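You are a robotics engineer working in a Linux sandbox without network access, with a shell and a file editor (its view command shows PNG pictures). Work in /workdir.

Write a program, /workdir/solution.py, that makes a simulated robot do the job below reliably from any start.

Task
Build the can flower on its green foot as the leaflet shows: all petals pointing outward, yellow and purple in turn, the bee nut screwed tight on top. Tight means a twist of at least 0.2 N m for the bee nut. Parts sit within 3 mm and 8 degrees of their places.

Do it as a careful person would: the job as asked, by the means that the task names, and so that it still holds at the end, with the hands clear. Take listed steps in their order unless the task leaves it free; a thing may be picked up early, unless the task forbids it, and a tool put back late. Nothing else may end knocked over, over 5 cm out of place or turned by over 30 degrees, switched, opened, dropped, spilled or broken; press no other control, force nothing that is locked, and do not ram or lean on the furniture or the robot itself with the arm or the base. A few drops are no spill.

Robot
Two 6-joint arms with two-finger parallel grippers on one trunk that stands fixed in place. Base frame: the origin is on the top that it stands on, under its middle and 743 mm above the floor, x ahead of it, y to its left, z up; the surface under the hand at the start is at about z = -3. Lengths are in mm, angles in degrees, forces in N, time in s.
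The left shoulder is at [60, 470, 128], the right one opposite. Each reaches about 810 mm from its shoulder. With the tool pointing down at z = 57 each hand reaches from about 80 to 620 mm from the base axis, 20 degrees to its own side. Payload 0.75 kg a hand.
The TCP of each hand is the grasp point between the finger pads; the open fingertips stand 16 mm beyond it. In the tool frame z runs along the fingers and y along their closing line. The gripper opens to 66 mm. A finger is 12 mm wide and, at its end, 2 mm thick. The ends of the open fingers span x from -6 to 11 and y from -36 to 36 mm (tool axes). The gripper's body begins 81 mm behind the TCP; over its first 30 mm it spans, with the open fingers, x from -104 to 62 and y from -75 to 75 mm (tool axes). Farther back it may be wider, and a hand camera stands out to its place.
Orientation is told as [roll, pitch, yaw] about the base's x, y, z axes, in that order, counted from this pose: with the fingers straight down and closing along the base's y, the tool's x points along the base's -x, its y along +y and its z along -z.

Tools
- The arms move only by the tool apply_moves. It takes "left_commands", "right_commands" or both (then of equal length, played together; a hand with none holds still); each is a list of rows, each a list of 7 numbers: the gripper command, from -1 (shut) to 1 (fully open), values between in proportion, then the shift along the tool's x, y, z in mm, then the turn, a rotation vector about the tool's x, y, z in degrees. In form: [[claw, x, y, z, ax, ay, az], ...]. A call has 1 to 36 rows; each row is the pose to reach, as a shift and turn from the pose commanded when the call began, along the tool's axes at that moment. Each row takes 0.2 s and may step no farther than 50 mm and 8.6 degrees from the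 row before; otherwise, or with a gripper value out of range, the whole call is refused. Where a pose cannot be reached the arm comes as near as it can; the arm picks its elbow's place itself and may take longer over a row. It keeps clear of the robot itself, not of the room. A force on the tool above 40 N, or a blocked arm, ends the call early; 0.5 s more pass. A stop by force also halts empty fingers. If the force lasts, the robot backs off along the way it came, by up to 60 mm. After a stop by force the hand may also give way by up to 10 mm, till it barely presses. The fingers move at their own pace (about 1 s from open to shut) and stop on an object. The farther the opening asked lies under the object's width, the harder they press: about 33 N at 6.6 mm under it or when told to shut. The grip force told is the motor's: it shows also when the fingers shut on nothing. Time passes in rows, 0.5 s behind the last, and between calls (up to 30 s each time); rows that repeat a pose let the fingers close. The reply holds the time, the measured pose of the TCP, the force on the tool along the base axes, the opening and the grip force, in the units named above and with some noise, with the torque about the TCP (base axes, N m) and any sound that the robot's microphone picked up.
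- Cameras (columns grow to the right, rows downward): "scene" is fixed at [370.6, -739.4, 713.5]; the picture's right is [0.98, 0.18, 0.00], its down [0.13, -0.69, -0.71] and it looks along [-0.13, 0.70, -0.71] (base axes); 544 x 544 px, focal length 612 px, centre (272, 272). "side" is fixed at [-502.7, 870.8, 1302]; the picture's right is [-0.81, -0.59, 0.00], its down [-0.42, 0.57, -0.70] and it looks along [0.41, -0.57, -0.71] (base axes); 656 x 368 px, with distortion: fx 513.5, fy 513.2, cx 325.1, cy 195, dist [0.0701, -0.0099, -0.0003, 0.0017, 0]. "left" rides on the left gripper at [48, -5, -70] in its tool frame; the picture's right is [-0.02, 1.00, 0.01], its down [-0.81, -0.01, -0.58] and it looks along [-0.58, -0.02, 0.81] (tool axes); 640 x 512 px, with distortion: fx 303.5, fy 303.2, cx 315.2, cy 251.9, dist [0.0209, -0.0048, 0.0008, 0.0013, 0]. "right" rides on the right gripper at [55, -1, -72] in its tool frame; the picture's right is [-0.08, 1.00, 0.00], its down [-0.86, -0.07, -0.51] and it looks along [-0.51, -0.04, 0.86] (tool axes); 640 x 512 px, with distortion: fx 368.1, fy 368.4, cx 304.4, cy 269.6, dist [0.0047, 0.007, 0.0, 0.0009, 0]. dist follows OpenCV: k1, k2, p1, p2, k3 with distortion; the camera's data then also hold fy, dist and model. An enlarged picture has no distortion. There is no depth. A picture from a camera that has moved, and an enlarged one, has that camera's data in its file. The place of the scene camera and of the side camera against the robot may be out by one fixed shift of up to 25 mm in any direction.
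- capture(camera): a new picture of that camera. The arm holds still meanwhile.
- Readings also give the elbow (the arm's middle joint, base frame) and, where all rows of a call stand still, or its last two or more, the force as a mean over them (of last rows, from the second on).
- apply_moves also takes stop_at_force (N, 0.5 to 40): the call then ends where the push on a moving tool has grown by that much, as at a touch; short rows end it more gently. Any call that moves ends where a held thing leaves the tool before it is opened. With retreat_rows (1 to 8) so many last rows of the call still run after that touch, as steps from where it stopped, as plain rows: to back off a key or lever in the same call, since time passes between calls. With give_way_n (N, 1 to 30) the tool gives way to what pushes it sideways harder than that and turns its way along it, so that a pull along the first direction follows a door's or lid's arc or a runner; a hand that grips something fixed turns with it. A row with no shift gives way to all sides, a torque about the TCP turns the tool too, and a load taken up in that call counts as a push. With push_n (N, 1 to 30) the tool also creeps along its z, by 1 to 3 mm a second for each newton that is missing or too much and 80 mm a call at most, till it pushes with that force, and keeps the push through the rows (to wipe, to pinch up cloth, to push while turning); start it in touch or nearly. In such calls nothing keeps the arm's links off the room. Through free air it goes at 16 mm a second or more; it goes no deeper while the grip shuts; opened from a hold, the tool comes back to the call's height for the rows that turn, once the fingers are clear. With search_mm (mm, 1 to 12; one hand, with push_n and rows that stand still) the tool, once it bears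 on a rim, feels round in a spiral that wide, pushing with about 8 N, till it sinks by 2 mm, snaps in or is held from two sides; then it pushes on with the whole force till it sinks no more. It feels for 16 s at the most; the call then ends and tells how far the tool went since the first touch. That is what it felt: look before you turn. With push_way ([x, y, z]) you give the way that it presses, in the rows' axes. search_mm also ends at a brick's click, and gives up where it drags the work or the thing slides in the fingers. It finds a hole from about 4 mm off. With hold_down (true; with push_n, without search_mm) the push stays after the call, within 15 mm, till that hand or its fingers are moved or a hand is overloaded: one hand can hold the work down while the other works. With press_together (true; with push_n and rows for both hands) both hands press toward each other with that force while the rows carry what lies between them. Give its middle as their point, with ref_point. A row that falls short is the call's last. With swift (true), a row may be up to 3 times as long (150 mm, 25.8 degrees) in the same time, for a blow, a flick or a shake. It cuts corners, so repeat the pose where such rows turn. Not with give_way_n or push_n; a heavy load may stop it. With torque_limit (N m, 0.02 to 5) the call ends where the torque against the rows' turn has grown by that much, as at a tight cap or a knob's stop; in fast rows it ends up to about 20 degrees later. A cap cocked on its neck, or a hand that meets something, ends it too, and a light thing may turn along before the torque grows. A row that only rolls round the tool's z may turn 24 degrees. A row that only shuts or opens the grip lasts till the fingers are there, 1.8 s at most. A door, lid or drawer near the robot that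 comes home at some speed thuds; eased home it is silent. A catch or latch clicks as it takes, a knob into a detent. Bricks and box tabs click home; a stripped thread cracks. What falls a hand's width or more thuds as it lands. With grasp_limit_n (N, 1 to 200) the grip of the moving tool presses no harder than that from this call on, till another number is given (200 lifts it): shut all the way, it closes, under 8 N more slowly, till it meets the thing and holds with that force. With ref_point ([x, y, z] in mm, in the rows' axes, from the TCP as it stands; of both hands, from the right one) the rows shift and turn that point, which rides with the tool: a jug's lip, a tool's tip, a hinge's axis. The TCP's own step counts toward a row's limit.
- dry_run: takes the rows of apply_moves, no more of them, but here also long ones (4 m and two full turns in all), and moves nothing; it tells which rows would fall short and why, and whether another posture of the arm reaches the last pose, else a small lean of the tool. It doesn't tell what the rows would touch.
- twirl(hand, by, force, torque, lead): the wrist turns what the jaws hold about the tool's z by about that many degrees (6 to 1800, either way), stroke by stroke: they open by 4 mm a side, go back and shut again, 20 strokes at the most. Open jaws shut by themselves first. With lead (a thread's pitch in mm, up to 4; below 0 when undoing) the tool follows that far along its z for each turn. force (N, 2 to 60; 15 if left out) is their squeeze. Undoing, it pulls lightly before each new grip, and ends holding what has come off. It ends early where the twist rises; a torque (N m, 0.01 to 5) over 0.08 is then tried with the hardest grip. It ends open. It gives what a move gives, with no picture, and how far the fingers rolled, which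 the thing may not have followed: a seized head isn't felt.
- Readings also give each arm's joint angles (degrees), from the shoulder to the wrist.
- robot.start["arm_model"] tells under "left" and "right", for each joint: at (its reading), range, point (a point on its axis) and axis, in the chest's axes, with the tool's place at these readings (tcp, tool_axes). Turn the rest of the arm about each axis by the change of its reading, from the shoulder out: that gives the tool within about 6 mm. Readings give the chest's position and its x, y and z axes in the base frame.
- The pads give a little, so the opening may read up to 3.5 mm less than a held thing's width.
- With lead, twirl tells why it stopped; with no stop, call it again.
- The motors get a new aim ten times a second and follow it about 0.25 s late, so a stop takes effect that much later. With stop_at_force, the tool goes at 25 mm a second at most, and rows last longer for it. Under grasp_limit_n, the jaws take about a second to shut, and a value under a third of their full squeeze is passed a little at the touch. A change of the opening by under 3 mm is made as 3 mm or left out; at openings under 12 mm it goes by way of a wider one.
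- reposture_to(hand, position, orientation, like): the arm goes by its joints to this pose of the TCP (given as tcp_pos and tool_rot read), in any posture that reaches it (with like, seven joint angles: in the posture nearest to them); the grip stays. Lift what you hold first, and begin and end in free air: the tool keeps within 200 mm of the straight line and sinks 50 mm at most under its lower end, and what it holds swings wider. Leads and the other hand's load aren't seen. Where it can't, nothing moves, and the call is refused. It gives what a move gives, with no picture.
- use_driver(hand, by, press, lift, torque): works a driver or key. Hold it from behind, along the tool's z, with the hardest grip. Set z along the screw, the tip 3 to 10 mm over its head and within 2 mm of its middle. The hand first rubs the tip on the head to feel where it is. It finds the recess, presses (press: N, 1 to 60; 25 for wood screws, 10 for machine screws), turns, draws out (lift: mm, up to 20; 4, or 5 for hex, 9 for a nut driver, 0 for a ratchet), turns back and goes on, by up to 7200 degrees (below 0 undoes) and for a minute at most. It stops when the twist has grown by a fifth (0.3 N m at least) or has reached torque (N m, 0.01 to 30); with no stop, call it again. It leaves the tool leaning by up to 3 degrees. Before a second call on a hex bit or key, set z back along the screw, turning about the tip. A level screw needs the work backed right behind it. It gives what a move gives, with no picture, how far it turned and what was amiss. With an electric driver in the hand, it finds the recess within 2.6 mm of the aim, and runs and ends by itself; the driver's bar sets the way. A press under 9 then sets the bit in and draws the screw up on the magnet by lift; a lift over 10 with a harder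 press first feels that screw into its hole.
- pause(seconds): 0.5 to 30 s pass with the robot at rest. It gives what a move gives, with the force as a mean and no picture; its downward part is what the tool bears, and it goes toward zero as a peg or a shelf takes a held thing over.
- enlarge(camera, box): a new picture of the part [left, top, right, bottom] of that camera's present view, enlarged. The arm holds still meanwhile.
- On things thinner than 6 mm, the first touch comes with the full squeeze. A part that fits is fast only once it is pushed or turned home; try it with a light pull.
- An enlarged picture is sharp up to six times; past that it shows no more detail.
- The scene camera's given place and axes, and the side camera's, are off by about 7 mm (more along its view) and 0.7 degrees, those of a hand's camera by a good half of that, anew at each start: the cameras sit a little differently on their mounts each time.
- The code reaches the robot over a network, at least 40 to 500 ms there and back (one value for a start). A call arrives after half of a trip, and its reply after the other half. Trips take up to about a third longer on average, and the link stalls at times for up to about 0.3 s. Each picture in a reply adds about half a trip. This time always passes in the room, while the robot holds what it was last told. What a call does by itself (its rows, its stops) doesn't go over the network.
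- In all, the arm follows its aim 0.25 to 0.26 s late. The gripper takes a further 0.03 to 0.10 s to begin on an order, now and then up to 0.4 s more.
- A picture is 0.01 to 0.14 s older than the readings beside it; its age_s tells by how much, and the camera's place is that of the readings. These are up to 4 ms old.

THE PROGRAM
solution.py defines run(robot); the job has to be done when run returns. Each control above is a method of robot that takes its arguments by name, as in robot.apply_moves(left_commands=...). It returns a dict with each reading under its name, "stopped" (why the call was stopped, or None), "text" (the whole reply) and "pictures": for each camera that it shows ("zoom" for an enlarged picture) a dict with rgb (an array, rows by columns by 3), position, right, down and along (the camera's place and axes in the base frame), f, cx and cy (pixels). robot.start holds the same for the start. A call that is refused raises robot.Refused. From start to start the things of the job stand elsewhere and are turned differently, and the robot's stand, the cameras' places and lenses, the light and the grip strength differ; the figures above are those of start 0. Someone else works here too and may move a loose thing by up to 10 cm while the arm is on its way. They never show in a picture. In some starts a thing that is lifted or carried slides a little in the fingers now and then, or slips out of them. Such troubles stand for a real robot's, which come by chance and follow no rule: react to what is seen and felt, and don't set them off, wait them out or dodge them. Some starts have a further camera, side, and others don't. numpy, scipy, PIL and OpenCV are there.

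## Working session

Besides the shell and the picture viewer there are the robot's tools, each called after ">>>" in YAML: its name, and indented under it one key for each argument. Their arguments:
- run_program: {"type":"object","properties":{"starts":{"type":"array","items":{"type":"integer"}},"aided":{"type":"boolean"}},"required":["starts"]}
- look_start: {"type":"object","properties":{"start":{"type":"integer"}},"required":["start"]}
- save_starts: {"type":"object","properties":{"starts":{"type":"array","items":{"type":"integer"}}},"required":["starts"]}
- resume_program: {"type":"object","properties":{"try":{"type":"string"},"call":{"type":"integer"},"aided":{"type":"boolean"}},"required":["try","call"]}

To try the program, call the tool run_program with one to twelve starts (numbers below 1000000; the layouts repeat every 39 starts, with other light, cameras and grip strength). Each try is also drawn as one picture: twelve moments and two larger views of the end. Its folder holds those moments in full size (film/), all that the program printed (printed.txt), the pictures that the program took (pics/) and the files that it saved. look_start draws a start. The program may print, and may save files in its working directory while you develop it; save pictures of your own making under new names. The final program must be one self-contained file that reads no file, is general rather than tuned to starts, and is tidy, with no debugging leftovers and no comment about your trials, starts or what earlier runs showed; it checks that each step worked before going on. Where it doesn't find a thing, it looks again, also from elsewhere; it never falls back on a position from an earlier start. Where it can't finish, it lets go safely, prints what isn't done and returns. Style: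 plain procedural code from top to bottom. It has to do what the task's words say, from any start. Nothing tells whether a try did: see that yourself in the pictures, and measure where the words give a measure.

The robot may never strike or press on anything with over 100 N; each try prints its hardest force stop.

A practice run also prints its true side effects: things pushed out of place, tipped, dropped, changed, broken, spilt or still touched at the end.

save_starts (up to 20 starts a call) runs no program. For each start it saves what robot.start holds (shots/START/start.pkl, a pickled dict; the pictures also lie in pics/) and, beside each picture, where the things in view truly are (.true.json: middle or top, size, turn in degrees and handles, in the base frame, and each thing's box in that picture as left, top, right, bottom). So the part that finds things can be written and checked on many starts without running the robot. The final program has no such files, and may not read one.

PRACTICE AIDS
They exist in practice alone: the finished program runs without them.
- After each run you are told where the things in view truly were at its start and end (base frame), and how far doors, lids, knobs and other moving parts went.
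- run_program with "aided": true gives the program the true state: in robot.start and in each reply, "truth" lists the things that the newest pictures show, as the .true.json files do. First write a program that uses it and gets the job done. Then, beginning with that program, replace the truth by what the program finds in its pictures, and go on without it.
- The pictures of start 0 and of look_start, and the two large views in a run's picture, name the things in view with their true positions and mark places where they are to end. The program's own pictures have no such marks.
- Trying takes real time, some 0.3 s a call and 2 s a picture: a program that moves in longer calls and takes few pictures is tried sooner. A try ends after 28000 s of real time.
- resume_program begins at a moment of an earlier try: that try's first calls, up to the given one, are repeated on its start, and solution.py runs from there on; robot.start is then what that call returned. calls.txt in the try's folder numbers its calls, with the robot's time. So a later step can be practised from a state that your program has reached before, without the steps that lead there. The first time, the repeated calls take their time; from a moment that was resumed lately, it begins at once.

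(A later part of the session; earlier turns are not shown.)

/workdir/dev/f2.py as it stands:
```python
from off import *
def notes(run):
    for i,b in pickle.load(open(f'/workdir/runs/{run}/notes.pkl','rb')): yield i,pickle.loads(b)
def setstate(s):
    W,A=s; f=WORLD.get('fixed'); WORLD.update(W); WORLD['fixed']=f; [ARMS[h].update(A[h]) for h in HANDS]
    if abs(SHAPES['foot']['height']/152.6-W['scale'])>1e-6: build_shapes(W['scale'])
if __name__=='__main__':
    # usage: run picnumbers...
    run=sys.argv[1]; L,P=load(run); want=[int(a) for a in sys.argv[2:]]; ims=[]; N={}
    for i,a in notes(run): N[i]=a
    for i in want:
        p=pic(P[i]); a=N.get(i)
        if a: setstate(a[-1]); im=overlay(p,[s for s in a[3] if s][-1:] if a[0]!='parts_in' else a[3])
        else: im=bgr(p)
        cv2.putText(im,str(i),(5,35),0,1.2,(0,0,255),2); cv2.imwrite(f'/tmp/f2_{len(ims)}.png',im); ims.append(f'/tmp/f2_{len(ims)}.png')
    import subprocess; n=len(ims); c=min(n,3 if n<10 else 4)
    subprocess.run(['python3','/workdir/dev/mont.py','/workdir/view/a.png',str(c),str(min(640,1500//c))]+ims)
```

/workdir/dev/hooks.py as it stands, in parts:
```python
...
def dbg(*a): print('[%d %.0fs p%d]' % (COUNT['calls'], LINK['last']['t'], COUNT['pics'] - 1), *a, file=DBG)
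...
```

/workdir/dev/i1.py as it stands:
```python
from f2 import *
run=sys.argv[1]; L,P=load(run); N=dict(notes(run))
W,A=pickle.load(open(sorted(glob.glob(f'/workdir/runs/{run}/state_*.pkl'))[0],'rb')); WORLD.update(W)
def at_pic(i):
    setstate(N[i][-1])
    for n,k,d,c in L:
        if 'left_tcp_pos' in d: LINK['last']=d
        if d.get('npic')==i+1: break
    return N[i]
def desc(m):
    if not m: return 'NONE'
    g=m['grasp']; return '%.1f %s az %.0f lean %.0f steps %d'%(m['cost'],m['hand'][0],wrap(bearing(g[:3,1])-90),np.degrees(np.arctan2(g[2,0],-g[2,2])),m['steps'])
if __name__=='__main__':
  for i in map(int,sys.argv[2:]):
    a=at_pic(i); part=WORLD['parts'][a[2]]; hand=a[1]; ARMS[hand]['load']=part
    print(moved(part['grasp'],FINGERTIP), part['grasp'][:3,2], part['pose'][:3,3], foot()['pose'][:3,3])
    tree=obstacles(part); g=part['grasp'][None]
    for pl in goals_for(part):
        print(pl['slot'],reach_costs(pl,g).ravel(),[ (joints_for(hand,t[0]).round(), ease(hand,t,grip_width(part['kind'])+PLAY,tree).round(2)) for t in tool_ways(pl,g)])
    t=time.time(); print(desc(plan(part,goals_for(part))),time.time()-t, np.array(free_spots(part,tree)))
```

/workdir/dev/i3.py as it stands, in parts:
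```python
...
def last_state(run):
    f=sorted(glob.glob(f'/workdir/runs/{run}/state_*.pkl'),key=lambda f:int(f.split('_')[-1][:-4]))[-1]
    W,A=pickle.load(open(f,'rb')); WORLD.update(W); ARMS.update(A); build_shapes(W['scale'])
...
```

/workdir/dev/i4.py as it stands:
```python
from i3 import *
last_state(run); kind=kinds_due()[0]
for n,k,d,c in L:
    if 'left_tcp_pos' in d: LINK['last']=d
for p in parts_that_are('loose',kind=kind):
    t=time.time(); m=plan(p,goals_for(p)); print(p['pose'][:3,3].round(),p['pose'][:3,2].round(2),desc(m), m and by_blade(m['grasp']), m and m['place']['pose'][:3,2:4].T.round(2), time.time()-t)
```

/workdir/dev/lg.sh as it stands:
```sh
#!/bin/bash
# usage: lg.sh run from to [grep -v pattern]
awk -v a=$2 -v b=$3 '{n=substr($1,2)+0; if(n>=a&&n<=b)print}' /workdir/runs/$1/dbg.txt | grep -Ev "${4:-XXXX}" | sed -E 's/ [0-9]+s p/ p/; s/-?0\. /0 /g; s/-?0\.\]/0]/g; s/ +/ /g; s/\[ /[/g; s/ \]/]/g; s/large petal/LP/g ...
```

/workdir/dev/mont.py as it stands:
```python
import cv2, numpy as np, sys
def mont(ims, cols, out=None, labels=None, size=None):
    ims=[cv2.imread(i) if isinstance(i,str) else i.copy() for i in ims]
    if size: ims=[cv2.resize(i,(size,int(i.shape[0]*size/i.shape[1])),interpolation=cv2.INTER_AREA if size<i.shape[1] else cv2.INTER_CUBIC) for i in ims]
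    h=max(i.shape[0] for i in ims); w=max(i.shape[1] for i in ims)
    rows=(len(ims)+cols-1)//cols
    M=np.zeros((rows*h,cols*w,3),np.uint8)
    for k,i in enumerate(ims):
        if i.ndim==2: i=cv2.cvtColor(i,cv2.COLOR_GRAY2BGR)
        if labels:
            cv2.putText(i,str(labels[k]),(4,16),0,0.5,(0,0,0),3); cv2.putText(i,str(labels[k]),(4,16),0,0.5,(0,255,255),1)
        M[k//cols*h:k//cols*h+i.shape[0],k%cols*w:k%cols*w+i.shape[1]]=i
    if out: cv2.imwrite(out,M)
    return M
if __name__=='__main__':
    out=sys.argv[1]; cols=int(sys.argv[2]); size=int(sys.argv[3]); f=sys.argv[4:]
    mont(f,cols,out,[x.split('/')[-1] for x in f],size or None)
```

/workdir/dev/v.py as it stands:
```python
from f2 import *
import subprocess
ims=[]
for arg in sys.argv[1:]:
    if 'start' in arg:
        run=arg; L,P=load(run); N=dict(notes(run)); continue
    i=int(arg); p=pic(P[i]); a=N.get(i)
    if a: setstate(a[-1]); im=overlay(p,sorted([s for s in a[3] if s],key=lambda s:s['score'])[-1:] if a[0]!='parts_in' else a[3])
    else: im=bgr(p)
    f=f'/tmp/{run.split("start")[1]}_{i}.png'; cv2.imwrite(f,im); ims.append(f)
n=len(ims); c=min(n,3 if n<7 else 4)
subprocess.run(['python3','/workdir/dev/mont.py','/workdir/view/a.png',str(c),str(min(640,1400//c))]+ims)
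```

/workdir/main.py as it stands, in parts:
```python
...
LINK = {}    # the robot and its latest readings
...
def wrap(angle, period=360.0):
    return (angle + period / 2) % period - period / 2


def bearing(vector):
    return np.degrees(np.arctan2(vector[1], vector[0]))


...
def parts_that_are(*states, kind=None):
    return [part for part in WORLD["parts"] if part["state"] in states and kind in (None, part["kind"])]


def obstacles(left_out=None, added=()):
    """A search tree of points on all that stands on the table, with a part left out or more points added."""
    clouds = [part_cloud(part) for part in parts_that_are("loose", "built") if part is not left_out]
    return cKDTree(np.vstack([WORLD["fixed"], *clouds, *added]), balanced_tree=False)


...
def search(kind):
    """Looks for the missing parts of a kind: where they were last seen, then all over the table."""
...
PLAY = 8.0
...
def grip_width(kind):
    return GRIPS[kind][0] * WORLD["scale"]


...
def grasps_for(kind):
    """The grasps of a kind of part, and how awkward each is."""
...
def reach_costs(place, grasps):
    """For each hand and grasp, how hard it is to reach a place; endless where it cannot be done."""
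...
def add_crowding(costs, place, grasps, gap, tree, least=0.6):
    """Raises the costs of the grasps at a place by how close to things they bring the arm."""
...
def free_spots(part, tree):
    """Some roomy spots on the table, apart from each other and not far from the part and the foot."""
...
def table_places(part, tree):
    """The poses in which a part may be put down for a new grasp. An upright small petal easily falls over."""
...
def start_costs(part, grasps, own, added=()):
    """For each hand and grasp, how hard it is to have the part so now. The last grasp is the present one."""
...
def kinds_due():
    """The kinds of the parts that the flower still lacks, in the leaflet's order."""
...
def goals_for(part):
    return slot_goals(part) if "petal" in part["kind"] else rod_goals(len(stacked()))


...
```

```bash
cd /workdir && dev/lg.sh 039_start13 755 1175 'settle|dip|in_hand|past|push|look_at (SP|small disc) T' | cut -c1-120 | head -40; cd dev;  python3 mont.py ../view/a.png 2 700 $(ls ../runs/039_start13/film/* | tail -2) $(ls ../runs/039_start21/film/* | tail -2); ls ../runs/039_start13/film/; python3 i3.py 039_start21
```

```text
[757 p304] STEP-SETBACK the SP did not go in
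[757 p304] MOVE SP teal held [203. 124. 3.] tilt 0 7.3 l az 56 lean 7 steps 1 5
[758 p304] STOPPED apply_moves stopped in row 21 (left hand): the held thing left the tool; the commanded pose is now th
[758 p304] SOUND heard: thud
[758 p304] STEP-SETBACK stopped in row 21 (left hand): the held thing left the tool; the commanded pose is now the measu
[760 p304] NOTE_SLIP left the SP has slipped out of the fingers calls 2
[760 p304] STEP-SETBACK the SP has slipped out of the fingers
[791 p328] parts_in [257. 340 2.] 19 [(SP, teal, 0.86)] 0.0
[804 p339] parts_in [463. 134. 2.] 17 [(SP, teal, 0.80)] 0.1
[814 p348] parts_in [176. 315. 2.] 14 [(SP, teal, 0.84)] 0.1
[833 p365] parts_in [177. 314. 2.] 24 [(SP, teal, 0.83)] 0.1
[838 p369] parts_in [479. 130 2.] 36 [(SP, teal, 0.87)] 0.0
[843 p374] parts_in [356. 362. 2.] 15 [(bee, brass, 0.71)] 0.1
[854 p384] parts_in [458. 135. 2.] 24 [(SP, teal, 0.90)] 0.0
[884 p409] parts_in [419. -62. 2.] 51 [(dome, orange, 0.87)] 0.0
[954 p471] LOOK_ON_FLOWER [(np.float64(0.9032258064516129), array([279.39, 11.82, 5.28]))]
[954 p471] SEARCH SP T calls 194
[954 p471] MOVE SP teal loose [113. 180 3.] tilt 26 0.7 l az 0 lean -16 steps 1 3
[956 p472] look_at SP T [0.79/1.00] [0.6 0.4 -0.2] [0 -0.2 -0.1]
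[964 p473] MOVE SP teal held [114. 181. 3.] tilt 26 0.3 l az 2 lean -16 steps 1 3
[983 p478] look_at SP T [0.85/0.92] [0 0.7 0.6] [0.1 0 0.2]
[983 p478] MOVE SP teal loose [490 102. 3.] tilt 1 0.0 l az 15 lean -0 steps 1 0
[985 p479] look_at SP T [0.74/1.00] [0.9 -0.4 -1.2] [-1.3 -0.5 0.1]
[996 p480] MOVE SP teal held [491. 101. 2.] tilt 0 0.0 l az 15 lean -0 steps 1 0
[1011 p485] look_at SP T [0.85/0.96] [0.7 -0.4 0.2] [-0.1 -0.1 0.1]
[1011 p485] MOVE SP teal loose [162. 288. 2.] tilt 1 0.5 l az 30 lean 8 steps 1 4
[1013 p486] look_at SP T [0.80/0.92] [1.5 -0.9 1.2] [-0.8 0.5 0.2]
[1022 p487] MOVE SP teal held [164. 287. 3.] tilt 0 0.0 l az 30 lean 10 steps 1 4
[1037 p492] look_at SP T [0.79/0.90] [-0.1 0.2 0.7] [-0.1 0.3 0.2]
[1037 p492] MOVE SP teal loose [263. 372. 2.] tilt 1 0.0 l az -180 lean -0 steps 1 5
[1039 p493] look_at SP T [0.86/1.00] [-0.2 0.5 0.5] [0.4 -0.1 0]
[1048 p494] MOVE SP teal held [263. 373. 2.] tilt 0 0.1 l az -180 lean -0 steps 1 5
[1064 p499] look_at SP T [0.81/1.00] [0.9 -0.4 0.2] [0.1 -1. -0.5]
[1064 p499] MOVE SP teal loose [279. 12. 5.] tilt 158 27.8 l az -90 lean 135 steps 3 
[1066 p500] look_at SP T [0.76/1.00] [-0.4 -0.6 -0.5] [0.9 0.8 0.4]
[1077 p501] MOVE SP teal held [279. 11. 5.] tilt 158 23.3 l az -87 lean 135 steps 3 
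[1084 p502] MOVE SP teal loose [302. 137. 3.] tilt 178 15.6 l az -90 lean 126 steps 2 
[1086 p503] look_at SP T [0.75/1.00] [0.1 0.4 0.8] [-1.1 -0.2 0.9]
[1097 p504] MOVE SP teal held [302. 137. 4.] tilt 178 13.6 l az -91 lean 127 steps 2 
[1104 p505] MOVE SP teal loose [128. 177. -1.] tilt 90 16.5 l az -75 lean 42 steps 1 1
00_0s.png
01_48s.png
02_87s.png
03_147s.png
04_233s.png
05_328s.png
06_502s.png
07_656s.png
08_822s.png
09_1015s.png
10_1192s.png
11_1408s.png
[307.29 226.35   4.74] [0.83 0.55 0.01] 0.8355154516452206 [127   0] inf
    -0.69 9.1 l az 90 lean -65 steps 0 [321. 223.  20.] 4.0
    -0.69 9.1 l az -90 lean 65 steps 0 [321. 223.  20.] 4.0
    -0.77 10.1 l az -60 lean 42 steps 0 [311. 242.  10.] 2.0
[310.34 240.81   3.94] [0.94 0.34 0.01] 0.032371394995677205 [123   0] 5.572363778059586
    1.27 5.6 l az 90 lean -115 steps 0 [314. 216.  16.] 2.0
    1.27 5.6 l az -90 lean 115 steps 0 [314. 216.  16.] 2.0
    1.24 5.2 l az 90 lean -106 steps 0 [314. 216.  16.] 2.0
```

View /workdir/view/a.png

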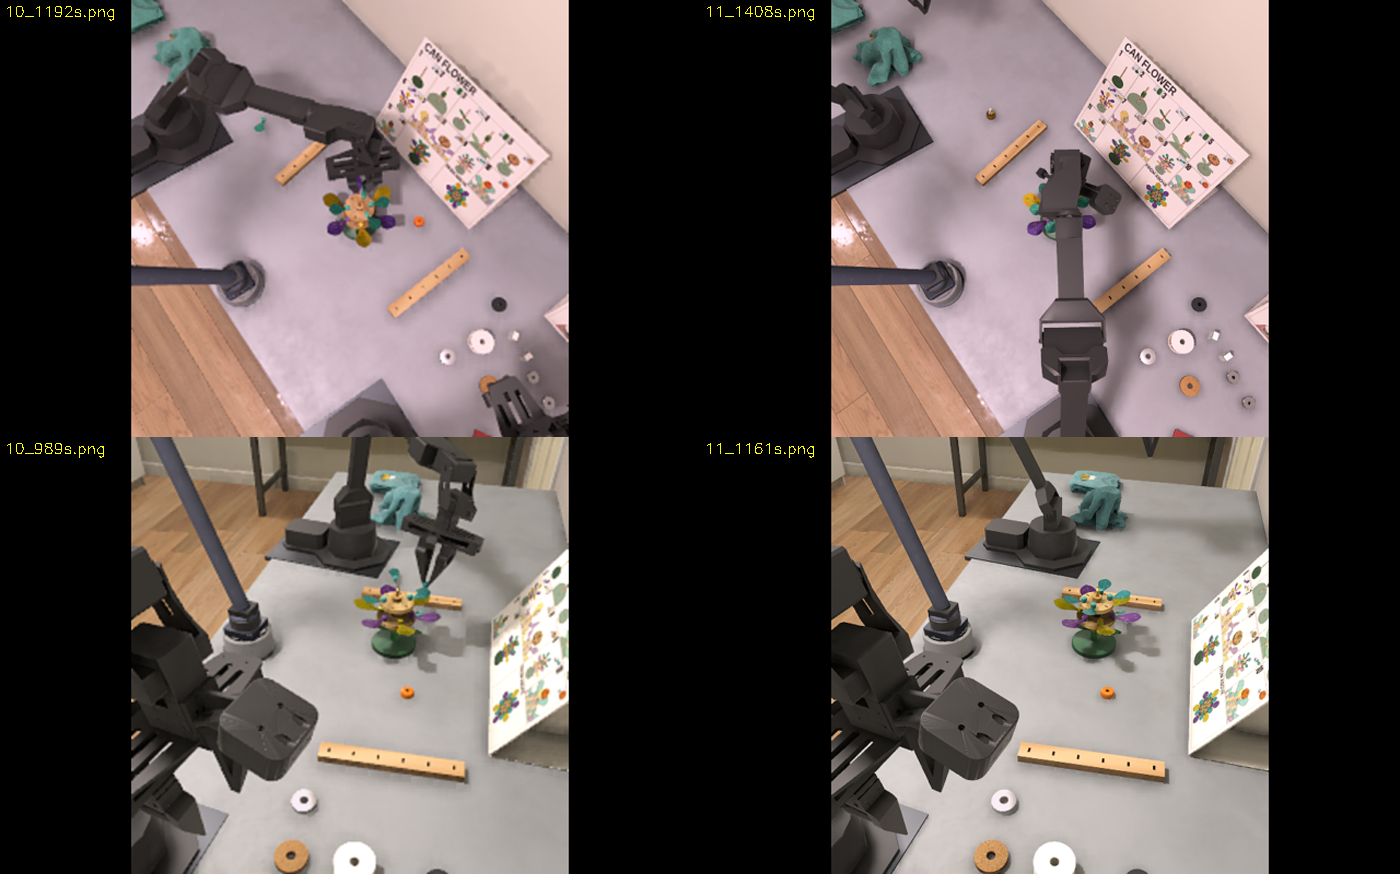

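```bash
cd /workdir && dev/lg.sh 039_start21 640 720 'settle|dip|past|push|small disc T' | cut -c1-120 | head -30;  dev/lg.sh 039_start21 858 900 'settle|dip|past|push|small disc T' | cut -c1-120 | uniq| head -20; cd dev; python3 i4.py 039_start21;  python3 v.py 039_start21 282 283 288 291 304 342
```

```text
[641 p282] in_hand T [0.81/0.88, 0.77/0.80] gap 0.0 [0 0 0] [0 2.9 0]
[646 p282] MOVE SP teal loose [335. 371. 4.] tilt 90 12.2 l az -105 lean -54 steps 1 1
[648 p283] look_at SP T [0.80/1.00] [0.6 0.2 0.8] [-0.3 -0.2 0.3]
[655 p283] STEP-SETBACK the SP is not held well
[657 p283] NOTE_SLIP left the SP has slipped out of the fingers calls 2
[657 p283] STEP-SETBACK the SP has slipped out of the fingers
[661 p285] parts_in [345. 384. 6.] 38 [(SP, teal, 0.85)] 0.2
[662 p286] parts_in [286. 204. 6.] 26 [(SP, teal, 0.89)] 0.0
[664 p288] SEARCH SP T calls 7
[664 p288] MOVE SP teal loose [330 381. 5.] tilt 91 12.4 l az 75 lean 65 steps 1 0
[666 p289] look_at SP T [0.88/1.00] [0.3 0 0] [-1.2 0.2 0.6]
[673 p290] in_hand T [0.95/0.44] gap 9.8 [-0.3 0.1 0.7] [-0.1 -0.2 -0.7]
[673 p290] MOVE SP teal held [331. 381. 5.] tilt 90 0.0 l az 75 lean 66 steps 1 0
[676 p291] STOPPED apply_moves stopped in row 5 (left hand): the held thing left the tool; the commanded pose is now the
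[676 p291] SOUND heard: thud
[676 p291] STEP-SETBACK stopped in row 5 (left hand): the held thing left the tool; the commanded pose is now the measur
[680 p292] look_at SP False [None, None] [0 0 0] [0 0 0]
[682 p293] look_at SP False [None, None] [0 0 0] [0 0 0]
[684 p294] look_at SP False [None, None] [0 0 0] [0 0 0]
[686 p295] CONFIRM the SP is not seen in its place
[686 p295] NOTE_SLIP left the SP is not seen in its place calls 10
[686 p295] STEP-SETBACK the SP is not seen in its place
[692 p299] parts_in [65. 91. 6.] 30 [(SP, teal, 0.94)] 0.0
[696 p303] parts_in [324. 239. 6.] 7 [(SP, teal, 0.81)] 0.3
[697 p304] SEARCH SP T calls 11
[697 p304] MOVE SP teal loose [316. 235. 11.] tilt 89 9.2 l az -45 lean 54 steps 1 1
[699 p305] look_at SP T [None, 0.68/0.88, 0.68/0.88, None] [0.1 0.8 -6.9] [0.1 0.1 3.9]
[699 p305] MOVE SP teal loose [316. 236. 4.] tilt 89 12.4 l az -75 lean 65 steps 1 2
[701 p306] look_at SP T [0.74/0.82] [0 0.2 0.3] [-0.2 -0.1 0]
[716 p306] MOVE SP teal loose [177. 55. 6.] tilt 1 0.5 l az -30 lean 8 steps 1 3
[860 p337] look_at SP T [0.85/0.94] [0.5 -0.4 0.3] [-0.5 -0.4 0.2]
[860 p337] STEP-SETBACK there is no way to get a SP to its place
[860 p337] STEP-SETBACK the SP is not where it was
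[865 p340] parts_in [307. 246. 6.] 18 [(SP, teal, 0.63)] 0.2
[866 p341] parts_in [312. 225. 6.] 5 [(SP, teal, 0.79)] 0.3
[867 p342] SEARCH SP T calls 7
[867 p342] MOVE SP teal loose [310 241. 8.] tilt 87 5.3 l az -45 lean 35 steps 1 2
[869 p343] look_at SP T [None, None, 0.56/1.00, None] [2.1 0.4 -4.5] [-171.6 -26.5 -44.]
[869 p343] STEP-SETBACK there is no way to get a SP to its place
[869 p343] STEP-SETBACK the SP is not where it was
[873 p345] parts_in [299. 192. 6.] 43 [(SP, teal, 0.67)] 0.1
[874 p346] parts_in [359. 214. 6.] 39 [(SP, teal, 0.62)] 0.1
[878 p350] parts_in [315. 243. 6.] 7 [(SP, teal, 0.75)] 0.2
[881 p353] SEARCH SP T calls 12
[881 p353] MOVE SP teal loose [310 241. 7.] tilt 88 9.6 l az -60 lean 45 steps 1 2
[883 p354] look_at SP T [0.80/1.00] [0.4 -0.5 -3.2] [-1.7 -0.1 3.3]
[883 p354] STEP-SETBACK there is no way to get a SP to its place
[883 p354] STEP-SETBACK the SP is not where it was
[887 p356] parts_in [360 210 6.] 44 [(SP, teal, 0.67)] 0.1
[888 p357] parts_in [302. 189. 6.] 39 [(SP, teal, 0.66)] 0.1
[307. 226.   5.] [0.83 0.55 0.01] NONE None None 0.18130040168762207
[310. 241.   4.] [0.94 0.34 0.01] NONE None None 6.804808139801025
```

View /workdir/view/a.png

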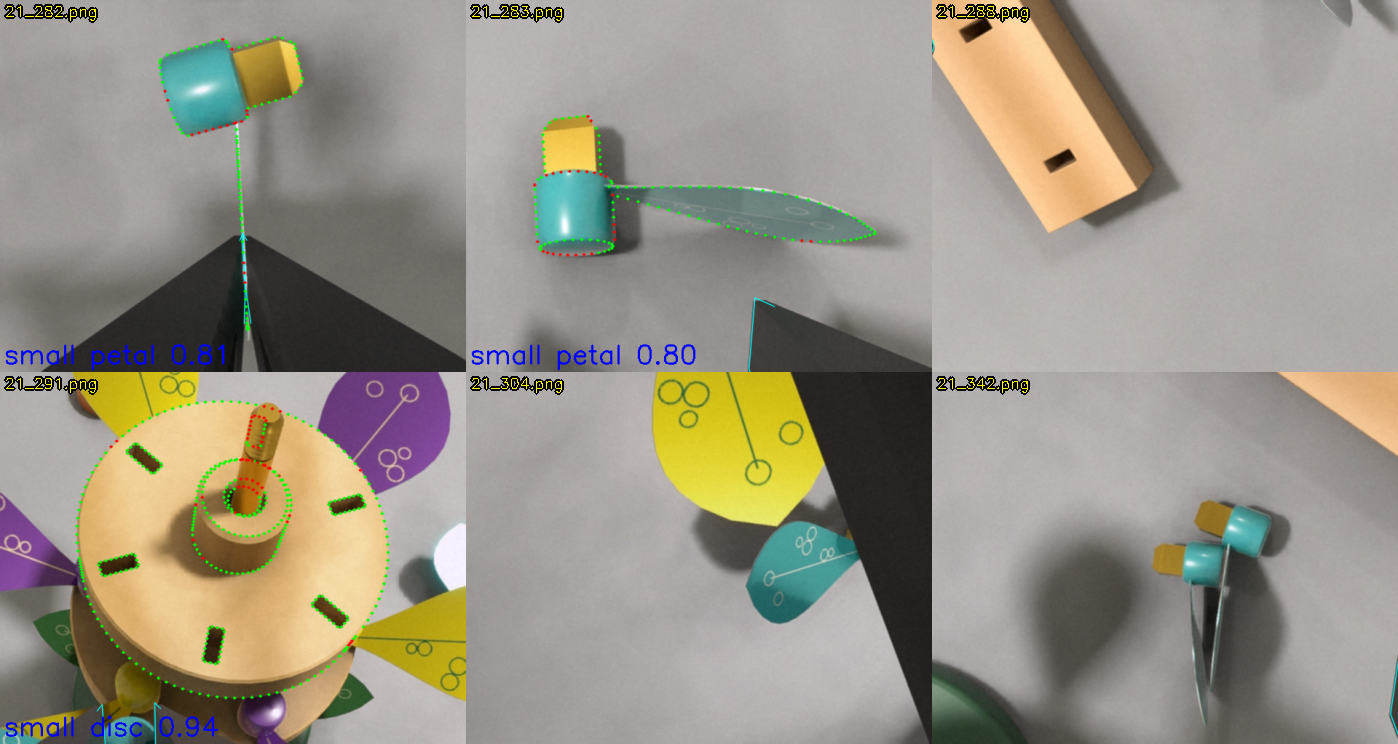

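```bash
cd /workdir/dev && export OMP_NUM_THREADS=1 && cat > k5.py <<'EOF'
from i3 import *
last_state(run); kind=kinds_due()[0]
for n,k,d,c in L:
    if 'left_tcp_pos' in d: LINK['last']=d
p=parts_that_are('loose',kind=kind)[-1]; G,own=grasps_for(kind); tree=obstacles(p); gap=grip_width(kind)+PLAY
st=start_costs(p,G,own); ok=np.isfinite(st); print(ok.sum())
for pl in goals_for(p):
    c=reach_costs(pl,G); a=np.isfinite(c).sum(1); add_crowding(c,pl,G,gap,tree); print(pl['slot'],a,np.isfinite(c).sum(1))
n=m=0
T=table_places(p,tree); print(np.array(free_spots(p,tree)))
for pl in T:
    c=reach_costs(pl,G); c[~ok]=np.inf; n+=np.isfinite(c).any(); add_crowding(c,pl,G,gap,tree); m+=np.isfinite(c).any()
print(len(T),n,m)
EOF
python3 k5.py 039_start21; cat > k6.py <<'EOF'
import glob,re,sys,collections
S=collections.defaultdict(lambda:collections.Counter()); D=collections.defaultdict(list)
for d in sorted(sum([glob.glob('/workdir/runs/%s_start*'%r) for r in sys.argv[1:]],[])):
    lines=open(d+'/dbg.txt').read().split('\n'); idx=[i for i,l in enumerate(lines) if 'MOVE' in l and 'loose' in l]+[len(lines)]
    for a,b in zip(idx,idx[1:]):
        seg='\n'.join(lines[a:b]); m=re.search(r'MOVE (.*) \w+ loose .* tilt (\d+) \S+ (\w) az (-?\d+) lean (-?\d+)',lines[a])
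        if 'dip' not in seg: continue
        k=m[1]; lean=abs(int(m[5])); tilt=int(m[2]); key=('petal' if 'petal' in k else k if k in('bee','leaves','dome') else 'ring', 'up' if tilt<45 else 'side' if tilt<135 else 'over', 'blade' if 'gap 0.' in seg else '<20' if lean<20 else '<40' if lean<40 else '<50' if lean<50 else '<60' if lean<60 else '<70' if lean<70 else '<85' if lean<85 else 'tab')
        S[key]['n']+=1
        for t,w in (('miss','not held well'),('left','left the tool'),('slid','has slid'),('noin','did not go')):
            if w in seg: S[key][t]+=1; D[key,t].append(d.split('start')[1])
for k in sorted(S): print(k,S[k]['n'],{t:' '.join(D[k,t]) if t!='noin' else len(D[k,t]) for t in S[k] if t!='n'})
EOF
python3 k6.py 037 038 039
```

```text
11
2 [309  87] [177  25]
5 [317  90] [118  40]
[[410. 180.]
 [170. 180.]
 [410.  40.]
 [170.  40.]
 [310. 380.]
 [270. -40.]
 [450. 360.]]
252 133 53
('bee', 'side', '<40') 1 {}
('bee', 'up', '<20') 30 {'left': '7'}
('bee', 'up', '<40') 1 {}
('dome', 'up', '<20') 21 {'noin': 4, 'slid': '7'}
('dome', 'up', '<40') 3 {}
('dome', 'up', '<50') 1 {}
('leaves', 'up', '<20') 25 {'noin': 4}
('leaves', 'up', '<40') 1 {}
('petal', 'over', 'tab') 17 {'miss': '0'}
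('petal', 'side', '<40') 1 {}
('petal', 'side', '<50') 7 {'miss': '0 2'}
('petal', 'side', '<60') 17 {'noin': 2, 'left': '13', 'slid': '20', 'miss': '21'}
('petal', 'side', '<70') 15 {'slid': '2', 'noin': 2, 'miss': '11 11 13', 'left': '13 21'}
('petal', 'side', 'blade') 12 {}
('petal', 'up', '<20') 270 {'slid': '0 7 7 10 12 12 13 18 21 21', 'noin': 11, 'miss': '7 7 10 13 13 13 13 7 7', 'left': '12 7 13'}
('petal', 'up', '<40') 30 {'miss': '3 6', 'slid': '9 15', 'noin': 4}
('petal', 'up', '<50') 6 {'noin': 2, 'left': '21', 'slid': '21'}
('ring', 'up', '<20') 125 {'slid': '10 16', 'noin': 3}
('ring', 'up', '<40') 7 {'noin': 1}
('ring', 'up', '<50') 2 {}
```

```bash
cd /workdir/dev && export OMP_NUM_THREADS=1 && cat >> k5.py <<'EOF'
C=[]
for pl in T:
    c=reach_costs(pl,G); add_crowding(c,pl,G,gap,tree); C.append(np.isfinite(c).ravel())
C=np.array(C); cur=ok.ravel(); up=np.array([pl['pose'][2,2]>.5 for pl in T])
def ds(m): return sorted({(round(wrap(bearing(G[i%len(G)][:3,1])-90)),round(np.degrees(np.arctan2(G[i%len(G)][2,0],-G[i%len(G)][2,2])))) for i in np.flatnonzero(m)})
for it in range(3):
    at=(C&cur).any(1); cur=C[at].any(0); print(at.sum(),(at&up).sum(),cur.sum())
print(ds(cur)); print([x for x in ds(C[up].any(0)) if abs(x[1])>30])
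EOF
python3 k5.py 039_start21 | tail -5; sed -n 1,75p ../src/30_space.py
```

```text
53 0 42
81 0 42
81 0 42
[(-90, 55), (-90, 65), (-90, 74), (-90, 82), (-90, 90), (-90, 98), (-90, 106), (-90, 115), (-75, 54), (-75, 65), (90, -125), (90, -115), (90, -106), (90, -98), (90, -90), (90, -82), (90, -74), (90, -65), (90, -55), (105, -65), (105, -54)]
[(-180, 35), (-180, 42), (-180, 45), (-180, 54), (-180, 65), (-165, 35), (-165, 42), (-165, 45), (-165, 54), (-165, 65), (-150, -35), (-150, 35), (-150, 42), (-150, 45), (-150, 54), (-150, 65), (-135, -35), (-135, 35), (-135, 42), (-135, 45), (-135, 54), (-120, -45), (-120, -42), (-120, -35), (-120, 35), (-120, 42), (-120, 45), (-120, 54), (-105, -45), (-105, -35), (-105, 35), (-105, 42), (-105, 45), (-90, -54), (-90, -45), (-90, -42), (-90, -35), (-90, 35), (-90, 42), (-75, -65), (-75, -54), (-75, -45), (-75, -42), (-75, -35), (-75, 35), (-60, -65), (-60, -54), (-60, -45), (-60, -42), (-60, -35), (-45, -78), (-45, -65), (-45, -54), (-45, -45), (-45, -42), (-45, -35), (-30, -78), (-30, -65), (-30, -54), (-30, -45), (-30, -42), (-30, -35), (-15, -78), (-15, -65), (-15, -54), (-15, -45), (-15, -42), (-15, -35), (0, -78), (0, -65), (0, -54), (0, -45), (0, -42), (0, -35), (15, -78), (15, -65), (15, -54), (15, -45), (15, -42), (15, -35), (30, -78), (30, -65), (30, -54), (30, -45), (30, -42), (30, -35), (45, -78), (45, -65), (45, -54), (45, -45), (45, -42), (45, -35), (60, -65), (60, -54), (60, -45), (60, -42), (60, -35), (75, -65), (75, -54), (75, -45), (75, -42), (75, -35), (75, 35), (90, -54), (90, -45), (90, -42), (90, -35), (90, 35), (90, 42), (105, -45), (105, -35), (105, 35), (105, 42), (105, 45), (120, -45), (120, -42), (120, -35), (120, 35), (120, 42), (120, 45), (120, 54), (135, -35), (135, 35), (135, 42), (135, 45), (135, 54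), (150, -35), (150, 35), (150, 42), (150, 45), (150, 54), (150, 65), (165, 35), (165, 42), (165, 45), (165, 54), (165, 65)]
# ---------------------------------------------------------------- free space

FINGERTIP = np.array([3.6, 0.0, 16.5])
PARKED = np.array([-8.0, -28.0, 104.0, 0.0, 95.0, 0.0])


def finger_section(back):
    """Half the width, the inner face's setback and the thickness of a finger, this far behind its tip."""
    return min(5.1 + 0.35 * back, 29), 0.07 * back, min(2 + 0.42 * back, 24)


def hand_balls(hand, gap):
    """Balls (x, y, z, radius) that fill the hand, in its tool frame."""
    balls = []
    for back, side in itertools.product((1.2, 4, 7.5, 12.5, 19.5, 28.5, 40, 56, 76), (-1, 1)):
        half, setback, thickness = finger_section(back)
        for x in np.linspace(-1, 1, 3) * (half - thickness / 2):
            balls.append([FINGERTIP[0] + x, side * (gap / 2 + setback + thickness / 2), FINGERTIP[2] - back,
                          thickness / 2 + 0.03 * back])
    balls += [[x, y, -93, 21] for x in (-16, 12) for y in np.linspace(-62, 62, 6)]
    balls += [[*ARMS[hand]["mount"][:3, 3] - [0, 0, 9], 19], [35, 0, -102, 22], [-90, 0, -117, 44], [-52, 0, -120, 30]]
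    return np.array(balls + [[-8, 0, z, 42] for z in (-128, -165, -200)])


def load_balls(kind, grasp):
    """Balls on a part that is held with this grasp, in the tool frame."""
    skin = SHAPES[kind]["skin"][:, :3]
    _, sparse = np.unique(np.round(skin / 9), axis=0, return_index=True)
    return np.c_[moved(inv(grasp), skin[sparse]), np.full(len(sparse), 5.0)]


def arm_balls(hand, poses, gap, extra=None):
    """The middles (pose, ball, 3) and the radii of the balls that fill the hand and the forearm."""
    balls = hand_balls(hand, gap) if extra is None else np.vstack([hand_balls(hand, gap), extra])
    middles = np.einsum("kij,nj->kni", poses[:, :3, :3], balls[:, :3]) + poses[:, None, :3, 3]
    joints = inverse(hand, poses) * ARMS[hand]["signs"]
    elbow = Rotation.from_euler("ZY", joints[:, :2], degrees=True).apply(UPPER_ARM) + ARMS[hand]["shoulder"]
    wrist = poses[:, :3, 3] - HAND_LENGTH * poses[:, :3, 2]
    forearm = wrist[:, None] + np.linspace(0.2, 1, 5)[:, None] * (elbow - wrist)[:, None]
    return np.hstack([middles, forearm]), np.r_[balls[:, 3], np.full(5, 42.0)]


def robot_cloud():
    """Points on the robot's post and on the bases of its arms."""
    rings = [circle(55 if z < 95 else 28, z, 32) for z in range(5, 600, 12)]
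    for hand in HANDS:
        under = ARMS[hand]["shoulder"] * [1, 1, 0]
        rings += [circle(80 if z < 90 else 62, z, 44) + under for z in range(5, 175, 12)]
    return np.vstack(rings)


def part_cloud(part):
    return moved(part["pose"], SHAPES[part["kind"]]["skin"][:, :3])


def parts_that_are(*states, kind=None):
    return [part for part in WORLD["parts"] if part["state"] in states and kind in (None, part["kind"])]


def obstacles(left_out=None, added=()):
    """A search tree of points on all that stands on the table, with a part left out or more points added."""
    clouds = [part_cloud(part) for part in parts_that_are("loose", "built") if part is not left_out]
    return cKDTree(np.vstack([WORLD["fixed"], *clouds, *added]), balanced_tree=False)


def ball_room(middles, radii, tree, far):
    """How far each ball is from the table and the obstacles, counted no farther than far."""
    room = np.minimum(middles[..., 2] - WORLD["table"] - radii, far)
    for group in (radii < 8, (radii >= 8) & (radii < 25), radii >= 25):
        distances = tree.query(middles[:, group], distance_upper_bound=radii[group].max() + far)[0]
        room[:, group] = np.minimum(room[:, group], distances - radii[group])
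    return room


def clearances(hand, poses, tree):
```

```bash
cd /workdir/dev && export OMP_NUM_THREADS=1 && sed -n 75,130p ../src/30_space.py; cat > k7.py <<'EOF'
import glob,re,sys
for d in sorted(sum([glob.glob('/workdir/runs/%s_start*'%r) for r in sys.argv[1:]],[])):
    lines=open(d+'/dbg.txt').read().split('\n'); out=[]
    for i,l in enumerate(lines):
        m=re.search(r'MOVE small petal \w+ loose .* tilt (\d+)',l)
        if m and 15<int(m[1])<40:
            n=[x for x in lines[i+1:i+4] if 'look_at' in x][:1]
            out.append(re.sub(r'.*look_at small petal (\w+).*\[(.*)\]$',r'\1 \2',n[0]) if n else '?')
    if out: print(d.split('/')[-1],[' '.join(o.split()) for o in out])
EOF
python3 k7.py 037 038 039
```

```text
def clearances(hand, poses, tree):
    """For each tool pose, the least distance from the arm and its load to the table and the obstacles."""
    load = ARMS[hand]["load"]
    extra = load_balls(load["kind"], load["grasp"]) if load else None
    return ball_room(*arm_balls(hand, np.asarray(poses), coming_gap(hand), extra), tree, 24.0).min(1)


def ease(hand, poses, gap, tree):
    """For each tool pose, the room that the arm has, as a share of what it needs for close work."""
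    middles, radii = arm_balls(hand, np.asarray(poses), gap)
    return (ball_room(middles, radii, tree, 12.0) / np.minimum(1.2 + 0.35 * radii, 6)).min(1)


def route_room(hand, stops, tree):
    """How much more room a route has than it needs; it needs less near its ends."""
    path = [stops[0]]
    for a, b in zip(stops, stops[1:]):
        path += list(np.linspace(a, b, 2 + int(np.abs((b - a) * [1, 1, 1, 0.5, 0.5, 0.3]).max() / 1.8))[1:])
    poses = np.array([pose_at(hand, joints) for joints in path])
    room = clearances(hand, poses, tree)
    needs = [min(room[end], 8) - 3 + 0.15 * norm(poses[:, :3, 3] - poses[end, :3, 3], axis=1) for end in (0, -1)]
    return (room - np.minimum(np.minimum(*needs), 18)).min()


def raised(joints, rise, fold=0):
    return np.clip(joints + [0, -rise - fold, fold, 0, 0, 0], LOWEST, HIGHEST) if rise or fold else joints


def travel(hand, goal, rest=2):
    """Swings the arm to these joint readings, over or round what is in the way."""
    if goal is not PARKED and np.abs(read_joints(other(hand)) - PARKED)[:3].max() > 8:
        travel(other(hand), PARKED, rest=0)
    start, tree = read_joints(hand), obstacles()
    routes = [[start, goal]] + [[start, raised((start + goal) / 2, rise), goal] for rise in (4, 9, 15)]
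    backed = [[joints_for(hand, pose_at(hand, end) @ shift(z=-back)) for end in (start, goal)] for back in (35, 80)]
    routes += [[start, first, raised((first + last) / 2, rise), last, goal] for first, last in backed for rise in (0, 9)
               if joint_room(np.array([first, last])).min() > 0 and np.abs([first - start, last - goal]).max() < 40]
    rises = sorted(itertools.product((0, 6, 13, 22), (0, 6, 13, 22), (0, 25)), key=sum)[1:]
    routes += [[start, raised(start, up, fold), raised(goal, down, fold), goal] for up, down, fold in rises]
    routes += [[start, raised(start, up), raised(start, 24, 25), raised(goal, 24, 25), raised(goal, down), goal]
               for up, down in itertools.product((8, 20), repeat=2)]
    route = next((route for route in routes if route_room(hand, route, tree) >= 0), None)
    if route is None:
        route = max(routes, key=lambda route: route_room(hand, route, tree))
        if route_room(hand, route, tree) < -8:
            raise Setback("there is no free way")
    path = [joints for a, b in zip(route, route[1:]) if a is not b for joints in swing_path(hand, a, b)]
    follow(hand, path, rest, swift=True)


037_start0 ['True -79.1 -4.5 -58.4']
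037_start4 ['True 0.8 -0. 0.1', 'True 0.9 0. 0.2']
037_start6 ['True 0.6 -0.1 -0.', 'True 0.1 0.4 0.2']
038_start11 ['True -0.3 0.3 -0.2', 'True -0.1 0.3 -0.1']
038_start13 ['False 0. -0. -0.']
038_start2 ['True 1.1 -0.4 0.6']
038_start7 ['True 0.4 0.9 -0.1', 'False 0. -0. -0.']
038_start8 ['True 0.2 0.9 0.3']
038_start9 ['True 0.3 -0.3 0.']
039_start12 ['True 66.4 28.9 84.2']
039_start13 ['True 0. -0.2 -0.1']
```

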